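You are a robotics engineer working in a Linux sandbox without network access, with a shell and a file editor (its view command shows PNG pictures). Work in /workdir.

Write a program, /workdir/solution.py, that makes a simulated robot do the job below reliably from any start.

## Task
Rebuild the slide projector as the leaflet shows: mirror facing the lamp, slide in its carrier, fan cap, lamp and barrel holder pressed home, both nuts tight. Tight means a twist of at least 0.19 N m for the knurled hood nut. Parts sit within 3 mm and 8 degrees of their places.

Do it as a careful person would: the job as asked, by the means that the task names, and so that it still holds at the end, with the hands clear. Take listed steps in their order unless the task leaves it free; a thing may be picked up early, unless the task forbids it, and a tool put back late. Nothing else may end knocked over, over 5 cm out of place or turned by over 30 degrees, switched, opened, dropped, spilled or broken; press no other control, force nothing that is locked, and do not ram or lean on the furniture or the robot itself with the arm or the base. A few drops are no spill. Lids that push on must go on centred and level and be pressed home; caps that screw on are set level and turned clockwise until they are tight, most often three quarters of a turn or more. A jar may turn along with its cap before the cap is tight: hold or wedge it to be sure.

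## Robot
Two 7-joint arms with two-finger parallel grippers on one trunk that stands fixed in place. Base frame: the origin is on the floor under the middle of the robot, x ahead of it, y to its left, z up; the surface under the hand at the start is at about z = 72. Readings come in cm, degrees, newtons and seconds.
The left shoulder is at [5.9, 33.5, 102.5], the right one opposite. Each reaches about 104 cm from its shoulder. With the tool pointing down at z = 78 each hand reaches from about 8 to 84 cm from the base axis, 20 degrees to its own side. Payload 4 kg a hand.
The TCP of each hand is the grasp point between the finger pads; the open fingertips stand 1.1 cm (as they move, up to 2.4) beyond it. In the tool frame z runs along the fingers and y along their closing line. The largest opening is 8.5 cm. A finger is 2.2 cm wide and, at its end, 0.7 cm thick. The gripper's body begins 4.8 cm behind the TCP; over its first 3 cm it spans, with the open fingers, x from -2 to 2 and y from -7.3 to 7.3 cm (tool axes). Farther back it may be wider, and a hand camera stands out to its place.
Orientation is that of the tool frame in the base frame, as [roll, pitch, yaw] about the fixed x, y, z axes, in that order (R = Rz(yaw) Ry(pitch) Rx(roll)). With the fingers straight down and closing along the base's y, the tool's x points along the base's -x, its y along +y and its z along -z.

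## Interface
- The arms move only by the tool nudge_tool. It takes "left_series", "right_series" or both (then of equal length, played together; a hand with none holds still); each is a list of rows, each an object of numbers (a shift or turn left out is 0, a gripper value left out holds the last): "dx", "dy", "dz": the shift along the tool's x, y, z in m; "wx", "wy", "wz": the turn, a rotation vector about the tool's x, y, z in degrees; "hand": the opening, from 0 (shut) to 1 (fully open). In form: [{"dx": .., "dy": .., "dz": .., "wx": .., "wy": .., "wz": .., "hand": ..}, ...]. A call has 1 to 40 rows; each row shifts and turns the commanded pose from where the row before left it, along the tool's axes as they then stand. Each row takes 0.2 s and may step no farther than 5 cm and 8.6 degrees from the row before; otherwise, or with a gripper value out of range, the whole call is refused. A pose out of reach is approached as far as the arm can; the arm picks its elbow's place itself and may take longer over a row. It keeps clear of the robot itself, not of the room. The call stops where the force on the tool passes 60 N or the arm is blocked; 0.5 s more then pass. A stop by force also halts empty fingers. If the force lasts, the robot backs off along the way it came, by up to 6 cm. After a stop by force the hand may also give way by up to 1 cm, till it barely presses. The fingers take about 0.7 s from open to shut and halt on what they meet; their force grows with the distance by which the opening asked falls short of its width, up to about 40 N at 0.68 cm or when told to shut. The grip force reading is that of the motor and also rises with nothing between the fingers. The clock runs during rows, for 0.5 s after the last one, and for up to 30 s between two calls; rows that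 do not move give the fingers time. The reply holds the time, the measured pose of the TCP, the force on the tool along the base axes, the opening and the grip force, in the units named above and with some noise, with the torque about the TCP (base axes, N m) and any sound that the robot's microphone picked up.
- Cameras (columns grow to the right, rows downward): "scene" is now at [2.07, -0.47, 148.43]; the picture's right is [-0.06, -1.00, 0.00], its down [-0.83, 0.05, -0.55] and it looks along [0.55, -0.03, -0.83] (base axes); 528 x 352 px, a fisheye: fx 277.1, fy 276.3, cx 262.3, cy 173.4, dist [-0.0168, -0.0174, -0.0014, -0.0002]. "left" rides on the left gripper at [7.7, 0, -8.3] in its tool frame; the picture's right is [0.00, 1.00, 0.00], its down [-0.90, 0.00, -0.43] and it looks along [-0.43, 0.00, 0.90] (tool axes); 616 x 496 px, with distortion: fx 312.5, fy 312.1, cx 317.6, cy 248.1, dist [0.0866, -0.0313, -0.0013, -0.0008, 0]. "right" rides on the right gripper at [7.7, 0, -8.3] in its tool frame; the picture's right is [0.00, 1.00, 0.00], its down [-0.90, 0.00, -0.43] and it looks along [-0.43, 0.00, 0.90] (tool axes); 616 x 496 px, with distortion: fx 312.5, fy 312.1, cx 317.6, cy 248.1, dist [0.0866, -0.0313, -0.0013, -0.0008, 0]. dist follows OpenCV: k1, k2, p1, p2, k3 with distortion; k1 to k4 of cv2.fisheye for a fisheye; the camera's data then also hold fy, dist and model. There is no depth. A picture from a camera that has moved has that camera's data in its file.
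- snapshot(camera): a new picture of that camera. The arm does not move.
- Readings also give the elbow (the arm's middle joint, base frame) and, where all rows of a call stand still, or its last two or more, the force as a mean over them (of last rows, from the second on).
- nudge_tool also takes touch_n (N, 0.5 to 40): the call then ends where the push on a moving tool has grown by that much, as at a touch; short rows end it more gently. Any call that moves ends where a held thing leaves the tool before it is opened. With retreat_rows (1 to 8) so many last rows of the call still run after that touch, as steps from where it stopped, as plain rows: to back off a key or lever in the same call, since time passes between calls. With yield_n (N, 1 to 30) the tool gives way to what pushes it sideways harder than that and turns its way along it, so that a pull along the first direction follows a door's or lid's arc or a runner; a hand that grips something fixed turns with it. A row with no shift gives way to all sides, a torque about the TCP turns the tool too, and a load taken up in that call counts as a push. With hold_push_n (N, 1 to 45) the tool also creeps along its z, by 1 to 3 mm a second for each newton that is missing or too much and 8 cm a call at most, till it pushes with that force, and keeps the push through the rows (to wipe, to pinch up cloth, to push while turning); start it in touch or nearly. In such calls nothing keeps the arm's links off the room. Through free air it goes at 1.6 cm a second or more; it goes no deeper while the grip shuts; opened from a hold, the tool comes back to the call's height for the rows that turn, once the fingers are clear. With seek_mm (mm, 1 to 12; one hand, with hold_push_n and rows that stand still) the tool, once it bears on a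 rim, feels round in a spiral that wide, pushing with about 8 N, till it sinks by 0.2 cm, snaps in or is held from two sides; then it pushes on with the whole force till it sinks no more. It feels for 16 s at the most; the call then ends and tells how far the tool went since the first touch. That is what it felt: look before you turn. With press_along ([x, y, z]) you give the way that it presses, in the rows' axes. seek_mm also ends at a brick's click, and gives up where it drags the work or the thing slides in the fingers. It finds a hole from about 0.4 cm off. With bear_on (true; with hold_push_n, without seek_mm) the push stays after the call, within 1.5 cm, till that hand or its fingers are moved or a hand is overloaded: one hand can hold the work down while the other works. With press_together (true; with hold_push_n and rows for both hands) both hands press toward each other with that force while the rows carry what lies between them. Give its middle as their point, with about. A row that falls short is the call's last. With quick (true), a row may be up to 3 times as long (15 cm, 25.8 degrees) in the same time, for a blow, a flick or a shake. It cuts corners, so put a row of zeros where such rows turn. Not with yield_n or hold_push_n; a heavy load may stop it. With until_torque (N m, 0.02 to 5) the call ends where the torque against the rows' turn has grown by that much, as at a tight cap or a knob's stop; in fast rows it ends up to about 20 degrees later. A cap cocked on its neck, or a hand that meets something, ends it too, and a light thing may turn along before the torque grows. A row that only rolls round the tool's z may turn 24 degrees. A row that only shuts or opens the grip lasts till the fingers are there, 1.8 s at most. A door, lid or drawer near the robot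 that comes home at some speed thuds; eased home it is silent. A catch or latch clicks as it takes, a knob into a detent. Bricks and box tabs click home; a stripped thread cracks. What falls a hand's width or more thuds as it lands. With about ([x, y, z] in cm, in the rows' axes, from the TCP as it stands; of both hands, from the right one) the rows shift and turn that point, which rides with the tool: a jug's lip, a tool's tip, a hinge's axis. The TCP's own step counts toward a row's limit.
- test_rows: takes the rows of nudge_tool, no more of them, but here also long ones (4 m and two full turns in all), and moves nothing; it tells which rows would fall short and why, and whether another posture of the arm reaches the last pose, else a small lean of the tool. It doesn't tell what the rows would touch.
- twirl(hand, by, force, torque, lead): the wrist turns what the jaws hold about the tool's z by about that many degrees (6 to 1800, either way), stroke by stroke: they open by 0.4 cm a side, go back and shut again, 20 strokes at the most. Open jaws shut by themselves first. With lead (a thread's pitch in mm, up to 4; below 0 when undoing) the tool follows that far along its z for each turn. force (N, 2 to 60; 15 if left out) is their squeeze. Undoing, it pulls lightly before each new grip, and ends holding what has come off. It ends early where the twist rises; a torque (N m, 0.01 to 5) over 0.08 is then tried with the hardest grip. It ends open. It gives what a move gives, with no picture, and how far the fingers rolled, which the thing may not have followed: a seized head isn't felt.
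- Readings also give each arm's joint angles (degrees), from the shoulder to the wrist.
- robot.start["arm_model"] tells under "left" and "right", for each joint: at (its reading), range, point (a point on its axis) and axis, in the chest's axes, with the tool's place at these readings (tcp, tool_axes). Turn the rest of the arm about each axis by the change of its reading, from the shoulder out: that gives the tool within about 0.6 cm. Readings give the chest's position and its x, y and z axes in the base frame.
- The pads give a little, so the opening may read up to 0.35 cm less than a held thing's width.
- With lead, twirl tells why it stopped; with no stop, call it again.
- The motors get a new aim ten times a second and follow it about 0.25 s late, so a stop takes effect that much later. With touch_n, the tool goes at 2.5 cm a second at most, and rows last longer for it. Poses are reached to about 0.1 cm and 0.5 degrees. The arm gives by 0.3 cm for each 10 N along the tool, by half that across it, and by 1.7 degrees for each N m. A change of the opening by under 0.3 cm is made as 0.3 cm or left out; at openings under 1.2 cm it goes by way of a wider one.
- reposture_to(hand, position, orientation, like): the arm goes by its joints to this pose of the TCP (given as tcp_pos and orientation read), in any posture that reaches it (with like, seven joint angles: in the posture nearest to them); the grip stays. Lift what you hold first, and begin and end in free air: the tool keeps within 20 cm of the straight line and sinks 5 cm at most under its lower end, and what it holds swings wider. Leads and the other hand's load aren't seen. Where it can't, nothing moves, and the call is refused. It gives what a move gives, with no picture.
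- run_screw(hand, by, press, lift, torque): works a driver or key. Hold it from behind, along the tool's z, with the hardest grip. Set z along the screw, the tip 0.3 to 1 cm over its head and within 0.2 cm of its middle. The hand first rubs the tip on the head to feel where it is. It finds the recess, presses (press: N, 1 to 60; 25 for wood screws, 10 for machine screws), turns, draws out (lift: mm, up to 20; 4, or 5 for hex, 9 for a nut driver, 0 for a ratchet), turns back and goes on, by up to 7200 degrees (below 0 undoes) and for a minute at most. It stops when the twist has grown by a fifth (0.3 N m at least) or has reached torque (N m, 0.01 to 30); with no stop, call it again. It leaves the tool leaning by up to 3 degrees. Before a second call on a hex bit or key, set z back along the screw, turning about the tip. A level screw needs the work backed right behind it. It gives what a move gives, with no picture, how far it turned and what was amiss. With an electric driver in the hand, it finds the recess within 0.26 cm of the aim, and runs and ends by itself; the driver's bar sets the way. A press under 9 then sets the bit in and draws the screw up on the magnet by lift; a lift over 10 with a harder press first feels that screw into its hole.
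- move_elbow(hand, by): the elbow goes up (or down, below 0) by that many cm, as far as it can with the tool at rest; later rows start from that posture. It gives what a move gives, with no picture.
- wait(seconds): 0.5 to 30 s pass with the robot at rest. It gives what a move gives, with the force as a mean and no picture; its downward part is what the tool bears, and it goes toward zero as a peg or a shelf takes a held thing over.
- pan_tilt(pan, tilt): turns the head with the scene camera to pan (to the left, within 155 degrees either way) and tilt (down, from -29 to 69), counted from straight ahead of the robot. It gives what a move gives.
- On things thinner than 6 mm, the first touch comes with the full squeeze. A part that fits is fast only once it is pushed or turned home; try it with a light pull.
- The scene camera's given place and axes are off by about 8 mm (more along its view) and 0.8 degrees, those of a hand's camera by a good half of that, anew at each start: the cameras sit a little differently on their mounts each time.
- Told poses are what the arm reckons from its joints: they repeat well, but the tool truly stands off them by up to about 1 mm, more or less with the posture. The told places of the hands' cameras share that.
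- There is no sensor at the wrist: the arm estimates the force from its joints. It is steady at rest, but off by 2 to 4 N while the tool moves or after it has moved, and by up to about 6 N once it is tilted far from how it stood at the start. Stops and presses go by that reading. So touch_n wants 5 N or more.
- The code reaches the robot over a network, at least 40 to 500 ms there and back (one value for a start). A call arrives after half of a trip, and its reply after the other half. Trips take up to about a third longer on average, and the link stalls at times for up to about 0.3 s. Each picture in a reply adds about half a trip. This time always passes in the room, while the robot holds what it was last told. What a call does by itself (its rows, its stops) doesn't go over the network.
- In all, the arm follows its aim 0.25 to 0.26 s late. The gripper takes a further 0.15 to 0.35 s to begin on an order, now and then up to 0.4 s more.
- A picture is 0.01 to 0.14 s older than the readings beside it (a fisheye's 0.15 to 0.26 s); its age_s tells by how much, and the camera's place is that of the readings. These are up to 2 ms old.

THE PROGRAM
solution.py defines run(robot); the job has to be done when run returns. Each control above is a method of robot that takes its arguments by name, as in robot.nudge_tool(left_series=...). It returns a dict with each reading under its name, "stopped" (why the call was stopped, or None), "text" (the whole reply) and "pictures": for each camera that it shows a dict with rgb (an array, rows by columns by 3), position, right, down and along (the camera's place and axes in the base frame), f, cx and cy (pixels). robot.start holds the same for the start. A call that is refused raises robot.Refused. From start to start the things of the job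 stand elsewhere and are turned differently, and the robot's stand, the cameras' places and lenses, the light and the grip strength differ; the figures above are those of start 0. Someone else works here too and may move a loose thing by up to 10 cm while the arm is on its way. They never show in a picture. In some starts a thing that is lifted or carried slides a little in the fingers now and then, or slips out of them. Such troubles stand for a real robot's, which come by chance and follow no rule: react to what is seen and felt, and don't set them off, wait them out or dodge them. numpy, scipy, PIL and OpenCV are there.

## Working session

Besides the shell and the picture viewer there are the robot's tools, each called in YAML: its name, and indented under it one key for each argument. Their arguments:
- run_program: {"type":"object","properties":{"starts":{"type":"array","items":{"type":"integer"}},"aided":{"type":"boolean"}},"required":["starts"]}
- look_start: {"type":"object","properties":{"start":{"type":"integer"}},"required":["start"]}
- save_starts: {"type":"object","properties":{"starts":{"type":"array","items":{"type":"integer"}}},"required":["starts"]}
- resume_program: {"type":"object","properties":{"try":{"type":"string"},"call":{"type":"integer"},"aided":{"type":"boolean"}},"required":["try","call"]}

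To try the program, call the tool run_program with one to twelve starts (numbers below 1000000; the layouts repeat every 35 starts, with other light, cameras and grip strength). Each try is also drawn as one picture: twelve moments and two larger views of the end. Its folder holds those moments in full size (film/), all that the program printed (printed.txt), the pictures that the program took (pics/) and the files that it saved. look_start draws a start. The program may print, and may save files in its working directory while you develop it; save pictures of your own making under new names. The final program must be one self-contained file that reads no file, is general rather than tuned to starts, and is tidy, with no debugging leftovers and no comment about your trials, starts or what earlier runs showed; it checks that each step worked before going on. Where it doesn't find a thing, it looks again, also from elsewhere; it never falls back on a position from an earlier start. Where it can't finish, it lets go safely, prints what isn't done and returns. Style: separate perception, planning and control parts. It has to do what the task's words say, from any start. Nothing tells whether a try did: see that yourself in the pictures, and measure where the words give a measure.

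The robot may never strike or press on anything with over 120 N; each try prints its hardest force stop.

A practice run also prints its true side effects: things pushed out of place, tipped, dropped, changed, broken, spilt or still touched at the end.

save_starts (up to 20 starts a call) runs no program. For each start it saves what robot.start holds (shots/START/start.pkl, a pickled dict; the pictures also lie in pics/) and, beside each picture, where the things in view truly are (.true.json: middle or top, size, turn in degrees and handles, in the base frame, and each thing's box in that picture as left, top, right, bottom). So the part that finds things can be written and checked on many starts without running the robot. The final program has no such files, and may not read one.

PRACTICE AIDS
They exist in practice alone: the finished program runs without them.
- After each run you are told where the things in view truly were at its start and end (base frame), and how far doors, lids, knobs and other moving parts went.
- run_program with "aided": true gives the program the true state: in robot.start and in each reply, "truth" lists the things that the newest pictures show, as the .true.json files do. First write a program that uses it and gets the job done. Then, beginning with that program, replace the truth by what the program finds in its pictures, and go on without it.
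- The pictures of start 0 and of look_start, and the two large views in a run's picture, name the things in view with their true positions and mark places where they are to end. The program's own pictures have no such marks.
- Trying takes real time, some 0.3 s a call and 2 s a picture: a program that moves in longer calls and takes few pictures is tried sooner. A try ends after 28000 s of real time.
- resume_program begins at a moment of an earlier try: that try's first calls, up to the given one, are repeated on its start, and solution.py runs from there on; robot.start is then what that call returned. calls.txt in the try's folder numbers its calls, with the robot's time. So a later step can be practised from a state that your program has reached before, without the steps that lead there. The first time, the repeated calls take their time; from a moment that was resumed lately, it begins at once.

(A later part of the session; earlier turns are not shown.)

```bash
cd /workdir; cat src/40_search.py src/45_world.py src/75_rig.py
```

```text
# ======================================================================================
# Perception: the search for things
# ======================================================================================

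CELL = 0.5
BENCH_GRID = np.dstack(np.meshgrid(np.arange(20, 106, CELL), np.arange(-72, 72, CELL), indexing="ij"))


def relief(world, without):
    """The height of the table or of the known things on it, over the bench grid."""
    heights = np.full(BENCH_GRID.shape[:2], world.level, np.float32)
    for thing in world.known(without):
        points = apply(thing.pose, thing.kind.shape.cloud)
        cells = np.clip(np.round((points[:, :2] - BENCH_GRID[0, 0]) / CELL).astype(int), 0, np.subtract(heights.shape, 1))
        np.maximum.at(heights, tuple(cells.T), points[:, 2])
    return cv2.morphologyEx(heights, cv2.MORPH_CLOSE, np.ones((3, 3)))


def likely_places(thing, views, world, count):
    """The points on the relief over which the views show a patch of the thing's colour."""
    kind = thing.kind
    extent = np.ptp(np.vstack([s.points for s in kind.shape.solids if s.colour == kind.mark]), axis=0)
    ground = np.dstack([BENCH_GRID, relief(world, [thing])])
    total, weight = np.zeros((2, *ground.shape[:2]), np.float32)
    for view in views:
        window = Window(view, world, [thing], view.eye + view.pose[:3, 2], 1.0, 170)
        pixels = window.project(ground + Z * min(0.6 * extent.min(), 0.6 * extent[2])) + window.half
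        seen = sample(np.float32(window.visible), pixels) * (abs(pixels - window.half).max(-1) < window.half)
        total += seen * sample(np.maximum(window.evidence(kind.mark), 0), pixels)
        weight += seen
    width = 0.35 * np.sort(extent)[1] / CELL
    inner, outer = (cv2.GaussianBlur(total, (0, 0), w) / (cv2.GaussianBlur(weight, (0, 0), w) + 0.5) for w in (width, 2.5 * width))
    patches = inner - 1.3 * outer
    peaks = (patches == cv2.dilate(patches, np.ones((2 * int(2 * width) + 3,) * 2))) & (patches > max(0.005, 0.25 * patches.max()))
    peaks &= ground[..., 2] < relief(world, [thing, *world.loose()]) + 0.3
    return ground[peaks][np.argsort(-patches[peaks])[:count]]


def best_views(views, point, count):
    """The views that show the point largest, those in which the fingers hide it last."""
    def rank(view):
        around = point + 1.5 * np.vstack([np.eye(3)[:2], -np.eye(3)[:2], Z])
        return view.in_sight(around, [view.fingers]).mean() / np.linalg.norm(view.eye - point)
    ranks = [rank(view) for view in views]
    return [views[k] for k in np.argsort(ranks)[::-1][:count] if ranks[k] > 0]


def upright(down):
    """The least turn that makes this direction point down."""
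    axis = np.cross(down, -Z)
    return turn(unit(axis) if np.linalg.norm(axis) > 1e-6 else X, angle_between(down, -Z))


def resting_turns(kind):
    step = np.clip(60 / kind.shape.radius, 4, 15)
    return [turn(Z, yaw) @ upright(down) for down in kind.downs
            for yaw in np.arange(0, 360 / (kind.folds if abs(down[2]) > 0.999 else 1), step)]


def grain(shape):
    """The size of a pixel, in cm, that is fine enough for judging this shape by its colours."""
    return min(shape.radius / 16, 0.2 + shape.radius / 50)


def windows_on(thing, middle, views, world, margin):
    size = grain(thing.kind.shape)
    half = int(1.2 * (thing.kind.shape.radius + margin) / size)
    return [Window(view, world, [thing], middle, half * size / np.linalg.norm(view.eye - middle), half) for view in views]


def slide_stencils(thing, place, turns, views, world):
    """For each turn the resting pose near a place whose colours suit the views best; the best first."""
    shape = thing.kind.shape
    margin, half = min(0.6 * shape.radius + 0.8, 7), int(1.2 * shape.radius / grain(shape))
    middle = place + Z * shape.half_size.min()
    windows = windows_on(thing, middle, views, world, margin)
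    across = np.arange(-margin, margin, grain(shape))
    shifts = np.array(list(product(across, across, np.arange(-1.2, 1.21, 0.4)))).reshape(-1, 7, 3)
    pixels = [window.project(middle + shifts) + window.half - half for window in windows]
    worth = {colour: np.clip(np.mean(shape.skin[2] == colour), 0.01, 1) ** -0.5 for colour in shape.colours}
    found = []
    for rotation in turns:
        pose = pose_of(middle, rotation[:3, :3]) @ shift(*-shape.middle)
        rise = Z * (place[2] - apply(pose, shape.corners)[:, 2].min())
        score = 0
        for window, at in zip(windows, pixels):
            matches = sum(worth[colour] * cv2.matchTemplate(window.evidence(colour), stencil, cv2.TM_CCORR)
                          for colour, stencil in window.stencils(shape, pose, half).items())
            score = score + sample(matches, at + window.project(middle + rise))
        score = score * (1 - 0.12 * abs(shifts[..., 2]))
        found.append((score.max(), shift(*shifts.reshape(-1, 3)[score.argmax()] + rise) @ pose))
    return [pose for score, pose in sorted(found, key=lambda entry: -entry[0]) if score > 0]


def shortlist(poses, count):
    """The first few poses, and the first for each side that may be down."""
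    sides = [tuple(pose[2, :3].round(1) + 0.0) for pose in poses]
    return [pose for k, pose in enumerate(poses) if k < count or sides[k] not in sides[:k]]


def coarse_poses(thing, place, turns, views, world, count):
    """Slide the stencils twice, since their perspective is right only near where they start."""
    poses = slide_stencils(thing, place, turns, views, world)
    if poses:
        place = np.r_[apply(poses[0], thing.kind.shape.middle)[:2], place[2]]
        poses = slide_stencils(thing, place, shortlist(poses, 4 * count), views, world)
    return shortlist(poses, count)


def colour_agreement(thing, pose, views, world):
    """The mean evidence for the thing's colours where the pose puts them."""
    total = area = 0.0
    for window in windows_on(thing, apply(pose, thing.kind.shape.middle), views, world, 0):
        for colour, stencil in window.stencils(thing.kind.shape, pose).items():
            total, area = total + (stencil * window.evidence(colour)).sum(), area + (stencil * window.visible).sum()
    return total / (area + 10)


def footing(thing, pose, world):
    """Near 1 where the thing stands on the table or a fixture and reaches into nothing, else less."""
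    points = apply(pose, thing.kind.shape.cloud)
    gaps = {other: other.kind.shape.gap_to(apply(inverse(other.pose), points), 3) for other in world.known([thing])}
    afloat = min([points[:, 2].min() - world.level] + [gaps[other] for other in world.known([thing, *world.loose()])])
    return 1 / (1 + (max(abs(afloat), -min(gaps.values(), default=0)) / 0.9) ** 4)


def refine(thing, pose, views, world, spread=None):
    """Fit the edges from a rough pose, and weigh the colours and the footing there."""
    if not views:
        return Fit(pose, 0.0, 0.0)
    tilt = min(12, 40 / thing.kind.shape.radius ** 1.5)
    pixel = min(np.linalg.norm(view.eye - pose[:3, 3]) / view.focal[0] for view in views)
    reaches = np.geomspace(np.clip(0.6 / pixel, 6, 10), 2, 6)
    fit = fit_edges(thing.kind.shape, pose, views, spread or (1, 1, 0.5, tilt, tilt, 10), reaches, world.screens([thing]))
    fit.colours = colour_agreement(thing, fit.pose, views, world)
    if thing in world.loose():
        fit.footing = footing(thing, fit.pose, world)
    return fit


def best_of(fits):
    return max(fits, key=lambda fit: fit.merit, default=Fit(None, 0.0, 0.0))


def fit_near(thing, place, views, world):
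    """The best fit of the thing as it rests near a place."""
    views = best_views(views, place + Z, 3)
    poses = coarse_poses(thing, place, resting_turns(thing.kind), views, world, 5) if views else []
    return best_of(refine(thing, pose, views, world) for pose in poses)


def search(thing, views, world, refuted=()):
    """The best fit of the thing anywhere in the views but at the refuted places."""
    places = [place for place in likely_places(thing, views, world, 4 + len(refuted))
              if all(np.linalg.norm(place[:2] - other[:2]) > 2.5 for other in refuted)]
    fits = [fit_near(thing, place, views, world) for place in places[:4]]
    return best_of(fits)


def search_rack(plate, views, world):
    """The best fit of a plate in the free slots of the rack."""
    taken = [thing.pose[:3, 3] for thing in world.known([plate])]
    slots = [world.rack.pose @ slot for slot in RACK_SLOTS]
    slots = [slot for slot in slots if all(np.linalg.norm(slot[:3, 3] - other) > 1 for other in taken)]
    return best_of(refine(plate, slot, best_views(views, slot[:3, 3], 3), world, (0.2, 0.2, 0.1, 1, 2, 2)) for slot in slots)


def disc_contrast(thing, face, radii, view, world):
    """How much a disc on a face, whose z is its normal, stands out from its rim; None if that is hidden."""
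    circle = rotations(Z, np.arange(0, 360, 10)) @ X
    rings = apply(face, np.multiply.outer(radii, circle))
    seen = np.all([view.in_sight(ring, [view.fingers, *world.screens([thing])]) for ring in rings], 0)
    if seen.sum() < 6 or unit(view.eye - face[:3, 3]) @ face[:3, 2] < 0.25:
        return None
    disc, rim = np.log(sample(view.soft, view.project(rings[:, seen])) + 8)
    return np.median(abs(disc - rim).max(-1))


def is_reversed(part, views, world):
    """Whether the mirror's pane or the cap's hole is on the other side than its pose says."""
    if part.kind is MIRROR:
        faces, radii, usual = [turn(Y, 90 * side) @ shift(z=0.32) for side in (1, -1)], (1.6, 2.2), 0.2
    elif part.kind is CAP:
        faces, radii, usual = [turn(X, 180), shift(z=1.18)], (0.1, 0.55), 0.4
    else:
        return False
    votes = 0.0
    for (face, side), view in product(zip(faces, (1, -1)), views):
        contrast = disc_contrast(part, part.pose @ face, radii, view, world)
        votes += 0 if contrast is None else side * (contrast - usual)
    return votes < 0


def reverse(part, world):
    """Note that the part is the other way round; the plates in the rack all face the same way."""
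    middle = shift(*part.kind.shape.middle)
    flip = middle @ turn(X, 180) @ inverse(middle) if part.kind is CAP else turn(Z, 180)
    for thing in world.known():
        if thing is part or thing.carrier is part.carrier is world.rack:
            thing.pose = thing.pose @ flip


def settled(kind, pose):
    """The pose without the slight tilt by which it may differ from one of rest."""
    down = -pose[2, :3]
    rests = [np.r_[np.hypot(*d[:2]) * unit(down[:2]), d[2]] for d in kind.downs] if kind.rolls else [*np.eye(3), *-np.eye(3)]
    rest = min(rests, key=lambda d: angle_between(d, down))
    if angle_between(rest, down) > 3 + 6 / kind.shape.radius:
        return pose
    middle = shift(*apply(pose, kind.shape.middle))
    return middle @ upright(pose[:3, :3] @ rest) @ inverse(middle) @ pose


def fit_in_hand(part, hold, view, world):
    """The part's pose in the tool's frame; it may have slid between the pads."""
    shape, seen_from_tool = part.kind.shape, view.from_tool()
    ways = np.diag((0.25, 0.06, 0.25, 1, 5 if shape.radius > 2 else 2, 1))
    if part.kind.rolls:
        ways = np.vstack([ways, np.r_[0, 0, 0, 8 * hold[:3, 2]]])

    def fit_from(start, reaches):
        fit = fit_edges(shape, start, [seen_from_tool], ways, reaches)
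        fit.colours = colour_agreement(part, view.tool @ fit.pose, [view], world)
        return fit

    fit = fit_from(hold, (8, 6, 4, 3, 2, 2))
    if fit.support < 0.6:
        slid = best_of(fit_from(shift(x, 0, z) @ turn(Y, pitch) @ hold, (10, 7, 5, 3, 2, 2))
                       for x, z, pitch in product((-0.5, 0, 0.5), (-0.4, 0, 0.5, 1), (-12, 0, 12)))
        if slid.support > fit.support + 0.08:
            return slid
    return fit


def find_leaflet(views, world):
    """The leaflet stands behind the base; it only matters as something to keep clear of."""
    pose = world.base.pose @ shift(3, 32)
    near = best_views(views, apply(pose, (0, -10, 2)), 4)
    turns = [turn(Z, yaw) @ pose for yaw in range(-6, 7, 2)]
    pose = (coarse_poses(world.leaflet, pose[:3, 3], turns, near, world, 2) + [pose])[0]
    pose[2, 3] = world.level
    return fit_edges(LEAFLET.shape, pose, near, (2, 2, 0.01, 0.01, 0.01, 2), (12, 9, 6, 4)).pose


# ======================================================================================
# Perception: what is believed about the bench
# ======================================================================================

@dataclass(eq=False)
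class Thing:
    """One thing on the bench; it has no pose while it is unseen or in a hand."""
    kind: Kind
    pose: np.ndarray = None
    carrier: object = None      # the base or the rack, if it sits in one of them
    fast: bool = False          # it has been pressed home or screwed tight

    @property
    def middle(self):
        return apply(self.pose, self.kind.shape.middle)


class World:
    def __init__(self):
        self.level = 72.0
        self.bench, self.leaflet, self.base, self.board, self.rack = map(Thing, (BENCH, LEAFLET, BASE, BOARD, RACK))
        self.parts = [Thing(kind) for kind in (HOOD, *PLATES, WHEEL, CARRIER, HOLDER, LAMP, BARREL, CAP, NUT, NUT)]

    def known(self, without=()):
        return [thing for thing in (self.leaflet, self.base, self.board, self.rack, *self.parts)
                if thing.pose is not None and thing not in without]

    def loose(self):
        return [part for part in self.parts if part.carrier is None]

    def screens(self, without=()):
        """The known things, as they hide others."""
        return [(thing.kind.shape, thing.pose, -0.03) for thing in self.known(without)]

    def move(self, thing, pose):
        """Note a thing's new pose, and that of the parts that sit in it."""
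        for part in self.known():
            if part.carrier is thing:
                part.pose = pose @ inverse(thing.pose) @ part.pose
        thing.pose = pose


# ======================================================================================
# Control: moving about and looking
# ======================================================================================

FAINT, LIKELY, SURE = 0.15, 0.3, 0.4        # merits: worth a look if there is no better, worth a look, believed
SURVEY = [(40, 37, 80), (70, 37, 97), (70, 12, 97), (40, 12, 80)]       # x, y outward and dip of the views
SECOND_SURVEY = [(42, 5, 70), (66, 3, 85), (80, 12, 105), (78, 32, 100), (58, 42, 75), (42, 26, 90)]


class Rig:
    """Both arms, one at work and one parked, and what their cameras have found."""

    def __init__(self, robot):
        self.arms = [Arm(robot, "left"), Arm(robot, "right")]
        self.world = World()

    def use(self, arm):
        for other in self.arms:
            if other is not arm:
                self.park(other)
        arm.parked = False
        return arm

    def park(self, arm):
        if not arm.parked:
            self.travel(arm, shift(36, arm.outward * 50, 102) @ turn(X, 180))
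            arm.parked = True

    def arm_for(self, point):
        """The arm on that side; near the middle, the one that is at work."""
        return self.use(max(self.arms, key=lambda arm: arm.outward * point[1] - 14 * arm.parked))

    def travel(self, arm, pose):
        joints, costs = arm.kinematics.solve(pose)
        way = plan_way(arm.kinematics, Obstacles(self.world), arm.body, (arm.pose, arm.joints), (pose, joints[0]))
        if way is None or not np.isfinite(costs[0]):
            raise Setback("there is no clear way")
        for stop in way:
            if not arm.go(*stop) and (arm.stopped or apart(arm.pose, stop[0])[0] > 1):
                raise Setback(f"the {arm.side} arm stopped on its way")

    def survey(self, arm, stations):
        views = []
        self.use(arm)
        for x, y, dip in stations:
            try:
                self.travel(arm, viewing_pose((x, arm.outward * y, self.world.level), 38, 180, dip))
                views.append(arm.look())
            except Setback as setback:
                print(f"One view is left out: {setback}.")
        return views

    def look_at(self, arm, thing, count, distance=None):
        """Close views of a thing from different sides."""
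        views = []
        if arm.gap < FULL_GAP - 0.2:
            arm.set_gap(FULL_GAP)
        for _ in range(count):
            pose = plan_look(arm, self.world, thing, views, distance or 17 + 0.7 * thing.kind.shape.radius)
            if pose is None:
                raise Setback(f"there is no place to look at the {thing.kind.name} from")
            self.travel(arm, pose)
            views.append(arm.look())
        return views

    def get_bearings(self):
        """Look over the bench, calibrate both cameras on the base and find all the things; tells that it is done."""
        world, views = self.world, []
        for stations in (SURVEY, SECOND_SURVEY):
            for arm in self.arms:
                own = self.survey(arm, stations)
                learn_table_colour(own)
                find_pads(own)
                views += own
            fit = search(world.base, views, world)
            if fit.merit > SURE:
                break
        else:
            raise Setback("the projector base is not to be seen")
        world.base.pose = world.bench.pose = fit.pose
        world.leaflet.pose = find_leaflet(views, world)
        self.spot(world.parts[0], views)
        for arm in self.arms[::-1]:
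            world.base.pose = calibrate(self.look_at(self.use(arm), world.base, 3, 26), world.base.pose, (6, 4, 3, 2, 2))
        world.level = world.base.pose[2, 3]
        world.base.pose = world.bench.pose = settled(BASE, world.base.pose)
        for thing in (world.board, world.rack, *world.parts):
            self.spot(thing, views)
        return True

    def spot(self, thing, views, refuted=(), least=FAINT):
        """Search the views for a thing and note where it seems to be."""
        world = self.world
        thing.pose = thing.carrier = None
        if thing.kind in PLATES and world.rack.pose is not None:
            fit = search_rack(thing, views, world)
            if fit.merit > LIKELY or fit.confirms:
                thing.pose, thing.carrier = fit.pose, world.rack
                return
        fit = search(thing, views, world, refuted)
        thing.pose = fit.pose if fit.merit > least else None

    def locate(self, part):
        """Find a part and measure its pose from nearby."""
        world, refuted, surveys = self.world, [], [SURVEY, SECOND_SURVEY]
        while len(refuted) < 5 and (part.pose is not None or surveys):
            if part.pose is None:
                stations = surveys.pop(0)
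                self.spot(part, [view for arm in sorted(self.arms, key=lambda arm: arm.parked)
                                 for view in self.survey(arm, stations)], refuted)
                continue
            views = self.look_at(self.arm_for(part.middle), part, 2)
            fit = refine(part, part.pose, views, world)
            if part.carrier is None:
                foot = np.r_[part.middle[:2], apply(part.pose, part.kind.shape.corners)[:, 2].min()]
                fit = best_of([fit, fit_near(part, foot, views, world)])
            if fit.merit > SURE or part.carrier and fit.confirms:
                part.pose = settled(part.kind, fit.pose)
                if part.carrier is not world.base and is_reversed(part, views, world):
                    reverse(part, world)
                return views
            refuted.append(part.middle)
            if part.carrier is world.rack and not refine(world.rack, world.rack.pose, views, world).confirms:
                self.locate_rack()
            else:
                self.spot(part, views, refuted[:-1], LIKELY)
        raise Setback(f"the {part.kind.name} is not to be found")

    def locate_rack(self):
        """Find the rack after it was moved, and the plates that stood in it."""
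        plates = [part for part in self.world.parts if part.carrier is self.world.rack]
        for plate in plates:
            plate.pose = None
        views = self.locate(self.world.rack)
        for plate in plates:
            self.spot(plate, views)
```

```bash
cd /workdir; cat src/55_ways.py src/60_grasps.py; cat dev/dbg.py
```

```text
# ======================================================================================
# Planning: clearances, ways and viewpoints
# ======================================================================================

SMALL_MOVE = 35         # joint travel up to which the tool goes in a straight line


class Obstacles:
    """The bench and the known things, less some, for judging clearances."""

    def __init__(self, world, without=()):
        self.level, self.bench = world.level, world.bench.pose
        clouds = [apply(thing.pose, thing.kind.shape.cloud) for thing in world.known(without)]
        if self.bench is not None:
            clouds.append(apply(self.bench, BENCH.shape.outline[0]))
        self.points = np.vstack(clouds + [np.zeros((1, 3))])

    def clearance(self, shape, pose, enough, floor_bonus=0.0):
        """The gap between a posed shape and all else, counted up to enough."""
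        corners = apply(pose, shape.corners)
        least = min(enough, corners[:, 2].min() - self.level + floor_bonus)
        if self.bench is not None:
            least = min(least, BENCH.shape.distance(apply(inverse(self.bench), corners)).min())
        near = self.points[self.points[:, 2] > corners[:, 2].min() - enough]
        return min(least, shape.gap_to(apply(inverse(pose), near), enough))


def between(start, end, shares):
    offset = offset_between(start, end)
    return [offset_by(start, offset * share) for share in shares]


def raised(pose, height):
    return shift(z=height) @ pose


def leg_clearance(kinematics, obstacles, body, start, end, enough):
    """The least clearance on the way between two (pose, joints) stops."""
    if abs(end[1] - start[1]).max() <= SMALL_MOVE:
        distance, angle = apart(start[0], end[0])
        poses = between(start[0], end[0], np.linspace(0, 1, 2 + int(distance / 1.5 + angle / 8)))
    else:
        poses = kinematics.forward(np.linspace(start[1], end[1], 2 + int(abs(end[1] - start[1]).max() / 3)))
    least = enough
    for pose in poses:
        least = min(least, obstacles.clearance(body, pose, enough))
        if least < 0:
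            break
    return least


def plan_way(kinematics, obstacles, body, start, end):
    """The (pose, joints) stops that take the body to the end, over and round the obstacles."""
    def aloft(stop, z, inward):
        back = unit((kinematics.points[1] - stop[0][:3, 3]) * (1, 1, 0)) * inward
        pose = shift(*back[:2], z - stop[0][2, 3]) @ stop[0]
        joints, costs = kinematics.solve(pose)
        if apart(pose, stop[0])[0] < 0.5:
            return []
        return [(pose, joints[0])] if np.isfinite(costs[0]) else [None]

    wanted = 2.5
    at_ends = [obstacles.clearance(body, stop[0], wanted) - 0.15 for stop in (start, end)]
    top = max(start[0][2, 3], end[0][2, 3])
    detours = sorted(product((0, 4, 8, 13, 19), (0, 6, 14), (0, 6, 14)), key=sum)
    best, best_spare = [end], -np.inf
    for detour in [None, *detours]:
        vias = [] if detour is None else aloft(start, top + detour[0], detour[1]) + aloft(end, top + detour[0], detour[2])
        if any(via is None for via in vias):
            continue
        stops, spare = [start, *vias, end], 0
        for a, b in zip(stops, stops[1:]):
            needed = wanted - 0.2
            if abs(b[1] - a[1]).max() <= SMALL_MOVE:
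                needed = min(1.5, at_ends[0] if a is start else wanted, at_ends[1] if b is end else wanted)
            spare = min(spare, leg_clearance(kinematics, obstacles, body, a, b, wanted) - needed)
            if spare <= best_spare:
                break
        if spare > best_spare:
            best, best_spare = stops[1:], spare
        if spare >= 0:
            break
    return best if best_spare > -1 else None


def viewing_pose(target, distance, heading, dip):
    """The tool's pose for a look at the target along a heading, dipping below level."""
    camera = turn(Z, heading) @ turn(Y, 90 + dip) @ turn(Z, 90) @ shift(z=-distance)
    return shift(*target) @ camera @ inverse(CAMERA_IN_TOOL)


def handiest(arm, poses, extra_costs, accept):
    """The accepted pose that is cheapest to reach and to stand at, or None."""
    joints, costs = arm.kinematics.solve(poses)
    costs = costs + extra_costs + abs(joints - arm.joints).max(1) / 120
    return next((poses[k] for k in costs.argsort() if np.isfinite(costs[k]) and accept(poses[k])), None)


def plan_look(arm, world, thing, earlier, distance):
    """A pose for a clear, close look at the thing from another side than the earlier views."""
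    obstacles, screens = Obstacles(world), world.screens([thing])
    points = apply(thing.pose, thing.kind.shape.cloud[::len(thing.kind.shape.cloud) // 24])
    poses, costs = [], []
    for heading, dip, farther in product(range(0, 360, 30), (55, 70, 85, 105), (0, 6)):
        poses.append(viewing_pose(thing.middle, distance + farther, heading, dip))
        eye = apply(poses[-1], CAMERA_IN_TOOL[:3, 3])
        novelty = min([40] + [angle_between(eye - thing.middle, view.eye - thing.middle) for view in earlier])
        costs.append(((40 - novelty) / 12) ** 2 + ((dip - 65) / 30) ** 2 + farther / 6 + 6 * hidden(eye, points, screens).mean())
        if thing.kind in PLATES:
            facings = [unit(point - thing.middle) @ thing.pose[:3, 0] for point in (eye, *[view.eye for view in earlier])]
            costs[-1] += 15 * max(0.45 - (-np.sign(facings[-1]) * facings[0] if earlier else abs(facings[0])), 0)
    return handiest(arm, np.array(poses), np.array(costs), lambda pose: obstacles.clearance(gripper(FULL_GAP), pose, 2.5) >= 2.5)


# ======================================================================================
# Planning: grasps and transfers
# ======================================================================================

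# Where on the pad a part may be taken: sideways, behind the tip, and the cost of that.
PAD_SPOTS = ((0, 1.1, 0.0), (0, 0.55, 0.4), (0.62, 0.48, 0.9), (-0.62, 0.48, 0.9))
PICK_PLAY, RELEASE_PLAY = 1.2, 0.7      # how much wider than the part the fingers open
HOVER = 6.0                             # the height from which a part is approached
HANDY = 11.0                            # transfers that cost more are worth a regrasp


@dataclass
class Transfer:
    """One hand takes a part up and puts it down; hold is the part's pose in the tool's frame."""
    arm: object
    hold: np.ndarray
    width: float
    start: np.ndarray
    goal: np.ndarray
    cost: float


@lru_cache(maxsize=None)
def grasps_of(kind):
    """Tool poses in the part's frame, with their widths and costs."""
    tools, widths, costs = [], [], []
    for pinch, flip in product(kind.pinches, (1,) if kind.folds % 2 == 0 else (1, -1)):
        y = flip * np.asarray(pinch.across)
        for z in rotations(y, np.arange(0, 360, 15)) @ (X if y[2] else -Z):
            for (rank, point), (x, depth, cost) in product(enumerate(pinch.points), PAD_SPOTS):
                tools.append(pose_of(point, np.column_stack([np.cross(y, z), y, z])) @ shift(-x, 0, depth - fingertip(pinch.width)))
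                end_on = unit(apply(tools[-1], CAMERA_IN_TOOL[:3, 3]) - kind.shape.middle)[2]
                widths.append(pinch.width)
                costs.append(pinch.cost + cost + 0.3 * rank + 10 * max(end_on - 0.82, 0))
    return np.array(tools), np.array(widths), np.array(costs)


def leaning_costs(tools, widths, level):
    """The cost of tilting the tool; it may neither point up nor dig its pads into the table."""
    lean = np.degrees(np.arccos(np.clip(-tools[..., 2, 2], -1, 1)))
    corners = (tools[..., 2, 3] + tools[..., 2, 2] * (fingertip(widths) - 0.48) - 0.62 * abs(tools[..., 2, 0])
               - abs(tools[..., 2, 1]) * (widths / 2 + 1) - 0.48)
    costs = lean / 30 + (lean / 60) ** 2 + (lean / 65) ** 6 + (tools[..., 2, 1] / 0.25) ** 2
    return np.where((lean < 76) & (corners > level + 0.05), costs, np.inf)


class Station:
    """The ways in which a hand can stand at a part that has a certain pose."""

    def __init__(self, arms, kind, pose, obstacles, play, coaxial=False):
        tools, self.widths, _ = grasps_of(kind)
        self.arms, self.poses, self.obstacles, self.play = arms, pose @ np.array(kind.alike), obstacles, play
        self.tools = self.poses @ tools[:, None]
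        self.costs = leaning_costs(self.tools, self.widths[:, None], obstacles.level)
        if coaxial:
            self.costs[(tools[:, 2, 2] > -0.999) | tools[:, :2, 3].round(2).any(1)] = np.inf
        self.at_least = self.costs.min(1)       # for each grasp; it grows as more is worked out
        self.crowding, self.offers = lru_cache(maxsize=None)(self.crowding), lru_cache(maxsize=None)(self.offers)

    def tilt_from(self, other):
        """By how much the part has to be tilted to stand as at the other station."""
        return angle_between(self.poses[:, 2, :3], other.poses[0, 2, :3]).min()

    def crowding(self, grasp, member):
        """The cost of the least clearance as the hand comes down or goes up."""
        tool, width, least = self.tools[grasp, member], self.widths[grasp], 0.8
        for gap, height in ((width + self.play, 0), (width, 0), *product([width + self.play], (1.5, 3, 4.5, HOVER))):
            least = self.obstacles.clearance(gripper(gap), raised(tool, height), least, floor_bonus=0.3)
            if least < 0.15:
                return np.inf
        return 6 * (0.8 - least) ** 2

    def offer(self, arm, grasp):
        """The cost of the cheapest of the part's alike poses for this arm and grasp, and that pose."""
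        members = np.flatnonzero(np.isfinite(self.costs[grasp]))
        tools = self.tools[grasp, members]
        joints, costs = arm.kinematics.solve(np.vstack([tools, raised(tools, HOVER + 2)]))
        smooth = np.ptp(joints.reshape(2, -1, 7), axis=0).max(1) < 45
        costs = np.where(smooth, self.costs[grasp, members] + costs.reshape(2, -1).max(0), np.inf)
        costs += (np.maximum(-arm.outward * tools[:, 1, 3], 0) / 20) ** 2 + 0.3 * arm.parked
        best = (np.inf, 0)
        for k in costs.argsort():
            if costs[k] < best[0]:
                best = min(best, (costs[k] + self.crowding(grasp, members[k]), members[k]))
        return best[0], self.poses[best[1]]

    def offers(self, grasp):
        offers = [self.offer(arm, grasp) for arm in self.arms]
        self.at_least[grasp] = min(cost for cost, _ in offers)
        return offers


@lru_cache(maxsize=None)
def fits_hand(kind, grasp):
    """Whether the pads alone meet the part."""
    tools, widths, _ = grasps_of(kind)
    return gripper(widths[grasp] + 0.5).gap_to(apply(inverse(tools[grasp]), kind.shape.cloud), 0.2) > 0.12


def cheapest_transfer(kind, source, target, bound=40.0):
    """The handiest way to take the part from one station to another, if one costs under the bound."""
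    tools, widths, costs = grasps_of(kind)
    at_least = costs + source.at_least + target.at_least
    best = None
    for grasp in at_least.argsort():
        if at_least[grasp] + 0.3 > bound:
            break
        if not fits_hand(kind, grasp) or min(cost for cost, _ in source.offers(grasp)) == np.inf:
            continue
        for arm, (picking, start), (placing, goal) in zip(source.arms, source.offers(grasp), target.offers(grasp)):
            if costs[grasp] + picking + placing < bound:
                bound = costs[grasp] + picking + placing
                best = Transfer(arm, inverse(tools[grasp]), widths[grasp], start, goal, bound)
    return best


def free_places(world, without, count):
    """Roomy places on the table that are easy to reach."""
    ground = np.dstack([BENCH_GRID, np.full(BENCH_GRID.shape[:2], world.level + 0.5)])
    on_kits = BENCH.shape.distance(apply(inverse(world.bench.pose), ground.reshape(-1, 3))).reshape(ground.shape[:2]) < 0.2
    free = (relief(world, without) < world.level + 0.1) & ~on_kits & (ground[..., 0] > 28)
    room = CELL * cv2.distanceTransform(np.uint8(free), cv2.DIST_L2, 5)
    appeal = np.minimum(room, 5 + room / 2) - 0.15 * np.linalg.norm(BENCH_GRID - (52, 0), axis=2) - 20 * (room < 5)
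    places = []
    for _ in range(count):
        places.append(np.r_[BENCH_GRID.reshape(-1, 2)[appeal.argmax()], world.level])
        appeal[np.linalg.norm(BENCH_GRID - places[-1][:2], axis=2) < 18] = -np.inf
    return places


def lying_at(kind, rotation, place):
    """The pose of a part that rests, so turned, with its middle over a place."""
    pose = shift(*place) @ pose_of(rotation=rotation[:3, :3]) @ shift(*-kind.shape.middle)
    return raised(pose, place[2] - apply(pose, kind.shape.corners)[:, 2].min())


def resting_poses(part, world):
    """The poses in which the part can be left on a free piece of the table."""
    kind = part.kind
    return [lying_at(kind, turn(Z, yaw) @ upright(down), place)
            for place, down in product(free_places(world, [part], 2), kind.downs + kind.tips)
            for yaw in ((0,) if kind.folds > 2 and abs(down[2]) > 0.999 else (0, 180, 90, 270, 45, 135, 225, 315))]


def plan_transfer(arms, world, part, goal, coaxial):
    """The transfer to the goal or, where that is awkward, to a pose on the table that is better to start from.

    Returns the transfer, or None, and whether it ends at the goal.
    """
    kind, obstacles = part.kind, Obstacles(world, [part])
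    source = Station(arms, kind, part.pose, obstacles, PICK_PLAY)
    target = Station(arms, kind, goal, obstacles, RELEASE_PLAY, coaxial)
    direct = best = cheapest_transfer(kind, source, target)
    if direct and direct.cost <= HANDY:
        return direct, True
    bound = (direct.cost if direct else 40) - 3
    stopovers = [Station(arms, kind, rest, obstacles, PICK_PLAY) for rest in resting_poses(part, world)]
    for stopover in stopovers:
        second = cheapest_transfer(kind, stopover, target, min(bound, HANDY))
        first = second and cheapest_transfer(kind, source, stopover, (bound - second.cost) / 0.5)
        if first:
            best, bound = first, second.cost + 0.5 * first.cost - 0.5
            if max(first.cost, second.cost) < HANDY:
                break
    if best is None:
        nearer = [stopover for stopover in stopovers if stopover.tilt_from(target) < source.tilt_from(target) + 10]
        nearer.sort(key=lambda stopover: round(stopover.tilt_from(target)))
        best = next(filter(None, (cheapest_transfer(kind, source, stopover) for stopover in nearer)), None)
    return best, best is direct


def plan_rest(arm, world):
    """A pose in which the part, as it is held, can be left on the table; failing that, one just over it."""
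    kind, obstacles = arm.load.kind, Obstacles(world)
    rests = np.array([rest @ alike for rest in resting_poses(arm.load, world) for alike in kind.alike])
    tools, hand = rests @ inverse(arm.hold), gripper(arm.width + RELEASE_PLAY)
    tool = handiest(arm, tools, leaning_costs(tools, arm.width, world.level),
                    lambda pose: obstacles.clearance(hand, pose, 0.2, floor_bonus=0.3) >= 0.2)
    if tool is None:
        tool = pose_of(free_places(world, [], 1)[0], arm.pose[:3, :3])
        tool = raised(tool, world.level - apply(tool, arm.body.corners)[:, 2].min())
    return tool @ arm.hold


# ---------------- dev only ----------------
import time as _time, pickle as _pickle, traceback as _tb
np.set_printoptions(suppress=True,linewidth=200,precision=2)
_LOG=open('log.txt','w',buffering=1);_S={'n':0,'t':0,'truth':{},'v':0,'t0':_time.time()}
def _log(*a): print('[%d %.0f]'%(_S['n'],_S['t']),*a,file=_LOG)
def _p6(T): return np.r_[T[:3,3],rotation_vector(T)].round(2)
_call=Arm.call
def _logged_call(self,control,aim,**k):
    before=self.pose;r=_call(self,control,aim,**k);_S['n']+=1;_S['t']=self.reply['t']
    opts={a:b for a,b in k.items() if a not in('left_series','right_series','position','orientation','like','hand','press_along')}
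    rows=k.get(self.side+'_series',[])
    if rows!=[{}] or opts: _log('   ',self.side[0],control[:6],len(rows),opts or '','d',(self.pose-before)[:3,3].round(2),'miss',None if aim is None else offset_between(aim,self.pose).round(2),'F',self.reading('contact_force'),'gap',self.gap,(self.stopped or '').split(': ')[-1][:60],*['%s=%s'%(a,b) for a,b in self.reply.items() if a not in _S['keys'] and 'allow' not in a and 'stopped' not in a and ('mean' not in a or 'hold_push_n' in k) and (self.side in a or not a.startswith(('left','right')))])
    if control=='twirl': _log('      TEXT',[l for l in self.reply['text'].split('\n') if not l.startswith(('left_','right_','chest','head','t:'))])
    return r
Arm.call=_logged_call
def _look(self):
    self.rows([{}],self.aim);o=self.robot.snapshot(camera=self.side);_S['n']+=1;pic=o['pictures'][self.side]
    v=View(pic,self.camera,self.pose,self.gap);v.name=_S['n']
    cv2.imwrite('v%d.png'%v.name,pic['rgb'][...,::-1])
    _pickle.dump(dict(pic={k:x for k,x in pic.items() if k!='rgb'},side=self.side,tool=self.pose,gap=self.gap,truth=o.get('truth'),mount=self.camera.mount,table=self.camera.table_rgb,load=self.load and self.load.kind.name,hold=self.hold,level=_S['w'].level,
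        world=[(t.kind.name,t.pose) for t in [_S['w'].bench]+_S['w'].known()]),open('v%d.pkl'%v.name,'wb'))
    _S['truth']=o.get('truth') or [];return v
Arm.look=_look
_NAMES={'projector base':'projector base','lens rack':'lens rack','fan wheel':'fan wheel','fan cap':'fan cap','lamp':'projector lamp','mirror':'lamp mirror','slide':'colour slide','hood':'lamp hood','hood nut':'knurled hood nut','parts board':'projector parts board'}
def _terr(kind,pose):
    c=apply(pose,kind.shape.middle);L=[np.array(t['centre'])-c for t in _S['truth'] if t['name']==_NAMES.get(kind.name,kind.name)]
    return 'true-fit %s'%min(L,key=np.linalg.norm).round(2) if L else ''
def _f(f): return 'sup %.2f seen %d col %.2f ft %.1f m %.2f'%(f.support,f.seen,f.colours,f.footing,f.merit)
def _wrap(name,after=None,before=None,owner=None):
    fn=getattr(owner,name) if owner else globals()[name]
    def w(*a,**k):
        if before: before(*a,**k)
        r=fn(*a,**k)
        if after: after(r,*a,**k)
        return r
    setattr(owner,name,w) if owner else globals().__setitem__(name,w)
def _ln(T): return 'lean %.0f cam %+.1f hd %.0f'%(angle_between(T[:3,2],-Z),T[2,0],np.degrees(np.arctan2(T[1,0],T[0,0])))
_wrap('search',lambda f,th,V,*a,**k:_log(' search',th.kind.name,_f(f),None if f.pose is None else _p6(f.pose)))
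_wrap('search_rack',lambda f,th,V,*a,**k:_log(' rack',th.kind.name,_f(f)))
_wrap('fit_in_hand',lambda f,p,h,v,w:_log('  hand v%d'%v.name,_f(f),offset_between(h,f.pose).round(2),_terr(p.kind,v.tool@f.pose)))
_wrap('disc_contrast',lambda r,th,f,*a:r is not None and _log(' contrast %.2f'%r,(inverse(th.pose)@f)[:3,2].round()))
_wrap('reverse',lambda *a:_log(' REVERSED'))
_wrap('plan_transfer',lambda r,arms,w,p,*a:_log(' plan',r[1],r[0] and (r[0].arm.side,round(r[0].cost,1),r[0].width,_ln(r[0].start@inverse(r[0].hold)),_ln(r[0].goal@inverse(r[0].hold)))))
_wrap('misfit',lambda r,p,g:_log(' located',p.kind.name,_p6(p.pose),'off goal',r[0].round(2),'%.1f'%r[1],_terr(p.kind,p.pose)))
_wrap('advance',before=lambda rig,p,s:_log('==',p.kind.name,'real %.0f'%(_time.time()-_S['t0'])))
for _n in('grasp','insert','set_down','press_home','clear_hand','let_go'): _wrap(_n,before=lambda *a,_n=_n:_log(' -',_n))
_wrap('press_home',lambda r,*a:_log('  pressed',r))
_wrap('let_go',before=lambda arm,*a:_log('  part in base frame',_p6(inverse(_S['w'].base.pose)@arm.pose@arm.hold)))
_wrap('push_down',before=lambda arm,*a,**k:arm.load and _log('  part in base frame',_p6(inverse(_S['w'].base.pose)@arm.pose@arm.hold)))
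_fe=fit_edges
def fit_edges(shape,pose,views,spread,*a,**k):
    f=_fe(shape,pose,views,spread,*a,**k)
    if shape is BASE.shape and views[0].load: _log('  base',_f(f),offset_between(pose,f.pose).round(2))
    return f
_rf=refine
def refine(th,pose,views,w,spread=None):
    import sys
    f=_rf(th,pose,views,w,spread)
    if sys._getframe(1).f_code.co_name in('grasp','locate'): _log('  refine',[v.name for v in views],_f(f),offset_between(pose,f.pose).round(2))
    return f
_wrap('fit_near',lambda f,th,pl,V,w:len(V)<3 and _log('  near',_f(f),None if f.pose is None else _p6(f.pose)))
_si=Setback.__init__
Setback.__init__=lambda s,*a:(_log('!! SETBACK',*a),_si(s,*a))[1]
_wrap('__init__',lambda r,rig,robot:_S.update(w=rig.world,keys=set(robot.start)),owner=Rig)
_run=run
def run(robot):
    try: _run(robot)
    except Exception: _log(_tb.format_exc());print(_tb.format_exc()[-600:])
    _log('END real %.0f'%(_time.time()-_S['t0']))

import os as _os
def _save(rig,p,s):
    w=rig.world;T=[w.bench,w.leaflet,w.base,w.board,w.rack,*w.parts]
    _pickle.dump(dict(things=[(t.pose,T.index(t.carrier) if t.carrier else None) for t in T],fast=[t.fast for t in T],level=w.level,step=STEPS.index(s),start=_S['start'],
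        arms=[(a.camera.mount,a.camera.table_rgb,a.parked) for a in rig.arms]),open('state%d.pkl'%_S['n'],'wb'))
_wrap('advance',before=_save)
_fp=advance
def advance(rig,p,s): return True if STEPS.index(s)<_S.get('skip',0) else _fp(rig,p,s)
_run2=run
def run(robot):
    global STEPS
    if robot.start['t']>0:
        tr,n=open('/workdir/dev/resume.txt').read().split();st=_pickle.load(open('/workdir/runs/%s/state%s.pkl'%(tr,n),'rb'));_S['n']=int(n)
        for k,v in st['start'].items(): robot.start.setdefault(k,v)
        def gb(rig):
            w=rig.world;T=[w.bench,w.leaflet,w.base,w.board,w.rack,*w.parts];w.level=st['level']
            for t,(p,c) in zip(T,st['things']): t.pose,t.carrier=p,None if c is None else T[c]
            for a,x in zip(rig.arms,st['arms']): a.camera.mount,a.camera.table_rgb,a.parked=x
            for t,f in zip(T,st.get('fast',[])): t.fast=f
            return True
        Rig.get_bearings=gb;_S['skip']=st['step']
    _S['start']={k:v for k,v in robot.start.items() if k in('arm_model','chest position','chest axes')}
    _run2(robot)
```

```bash
cd /workdir; cat dev/lg.sh dev/st.sh dev/ins.py; for s in 1 2 3 4 5 6 9 10; do echo "== $s"; grep -n "SETBACK\|END" runs/022_start$s/log.txt | cut -c1-150; done
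```

```text
#!/bin/bash
# lg.sh run [from-pattern] : compact log
grep -v "^\[[0-9]* [0-9]*\]     [lr] \(repost\|nudge_\) [0-9]*  d.*gap [0-9.]* *$" /workdir/runs/$1/log.txt | awk -v p="$2" 'p==""||$0~p{f=1} f' | sed 's/np.float64//g;s/  */ /g;s/the force on the tool changed.*/touch/' | cut -c1-${3:-230}
#!/bin/bash
# st.sh prefix : setbacks and end of each run
for d in /workdir/runs/$1*; do echo "## $(basename $d) $(tail -n1 $d/log.txt | cut -c1-80)"; awk '/\] == /{s=$0;sub(/.*== /,"",s);sub(/ real.*/,"",s)} /SETBACK|Error|seek_mm/{l=$0; if(l~/seek_mm/) l=$1 " " $2 " seek"; print "   " s ": " substr(l,1,110)}' $d/log.txt | head -${2:-12}; done
import re,sys,glob,numpy as np,collections
R=collections.defaultdict(list)
def vec(s): return np.array(s.split(),float)
for d in sorted(glob.glob('/workdir/runs/%s*'%sys.argv[1])):
    s=None;cur=None;ins=False
    for l in open(d+'/log.txt'):
        if m:=re.search(r'== (.*) real',l): s=m[1];ins=False
        if '- insert' in l: ins=True
        if '- let_go' in l or 'SETBACK' in l or 'twirl' in l: ins=False
        if not ins: continue
        if m:=re.search(r'hand v.*true-fit \[(.*)\]',l): tf=vec(m[1])
        if m:=re.search(r"touch_n': 7} d \[.*?\] miss \[(.*?)\]",l):
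            z=vec(m[1])[2]-.3;cur=['%s: e%.2f,%+.2f z%.2f'%(d.split('start')[-1],np.hypot(*tf[:2]),tf[2],z+tf[2])];R[s].append(cur)
        if m:=re.search(r"hold_push_n': (\d+)(.*?)} d \[(.*?)\]",l):
            v=vec(m[3]);cur.append('%s%s(%.2f,%.2f)%s'%('S' if m[2] else 'P',m[1],np.hypot(*v[:2]),v[2],'*' if 'snap' in l else ''))
for k,L in R.items():
    if len(sys.argv)<3 or any(a in k for a in sys.argv[2:]): print(k,'|',' | '.join(' '.join(c) for c in L))
== 1
208:[202 422] !! SETBACK the lamp does not go in
242:[231 475] !! SETBACK the robot refused a move (it found no way there; nothing moved)
471:[445 867] !! SETBACK the robot refused a move (it found no way there; nothing moved)
813:[758 1853] END real 1223
== 2
17:[36 82] !! SETBACK the robot refused a move (it found no way there; nothing moved)
142:[140 272] !! SETBACK the lamp is not in the fingers
634:[631 1458] !! SETBACK the lens barrel is not to be found
701:[707 1611] !! SETBACK the lens barrel does not go in
835:[828 1808] END real 1234
== 3
57:[65 162] !! SETBACK the left arm stopped on its way
244:[232 470] !! SETBACK there is no way to take hold of the lamp
256:[241 512] !! SETBACK there is no way to take hold of the lamp
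268:[250 554] !! SETBACK there is no way to take hold of the lamp
280:[259 595] !! SETBACK there is no way to take hold of the lamp
292:[268 636] !! SETBACK there is no way to take hold of the lamp
304:[277 678] !! SETBACK there is no way to take hold of the lamp
308:[279 713] END real 665
== 4
560:[559 1202] !! SETBACK the hood nut is not to be found
607:[637 1329] !! SETBACK the hood nut is not to be found
662:[721 1465] !! SETBACK the hood nut is not to be found
707:[798 1586] !! SETBACK the hood nut is not to be found
755:[876 1710] !! SETBACK the hood nut is not to be found
810:[960 1845] !! SETBACK the hood nut is not to be found
814:[962 1851] END real 1127
== 5
53:[61 151] !! SETBACK the fan wheel is not in the fingers
596:[563 1393] !! SETBACK the lens barrel is not in the fingers
692:[650 1534] END real 1056
== 6
365:[352 645] !! SETBACK the base is no longer where it was
750:[705 1614] END real 1087
== 9
182:[176 393] !! SETBACK the lamp is not in the fingers
239:[228 483] !! SETBACK the robot refused a move (it found no way there; nothing moved)
616:[575 1416] !! SETBACK the robot refused a move (it found no way there; nothing moved)
796:[743 1712] END real 1160
== 10
55:[63 190] !! SETBACK the robot refused a move (it found no way there; nothing moved)
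56:[63 190] !! SETBACK the robot refused a move (it found no way there; nothing moved)
59:[65 200] !! SETBACK the robot refused a move (it found no way there; nothing moved)
154:[150 382] !! SETBACK the robot refused a move (it found no way there; nothing moved)
712:[667 1773] END real 1154
```

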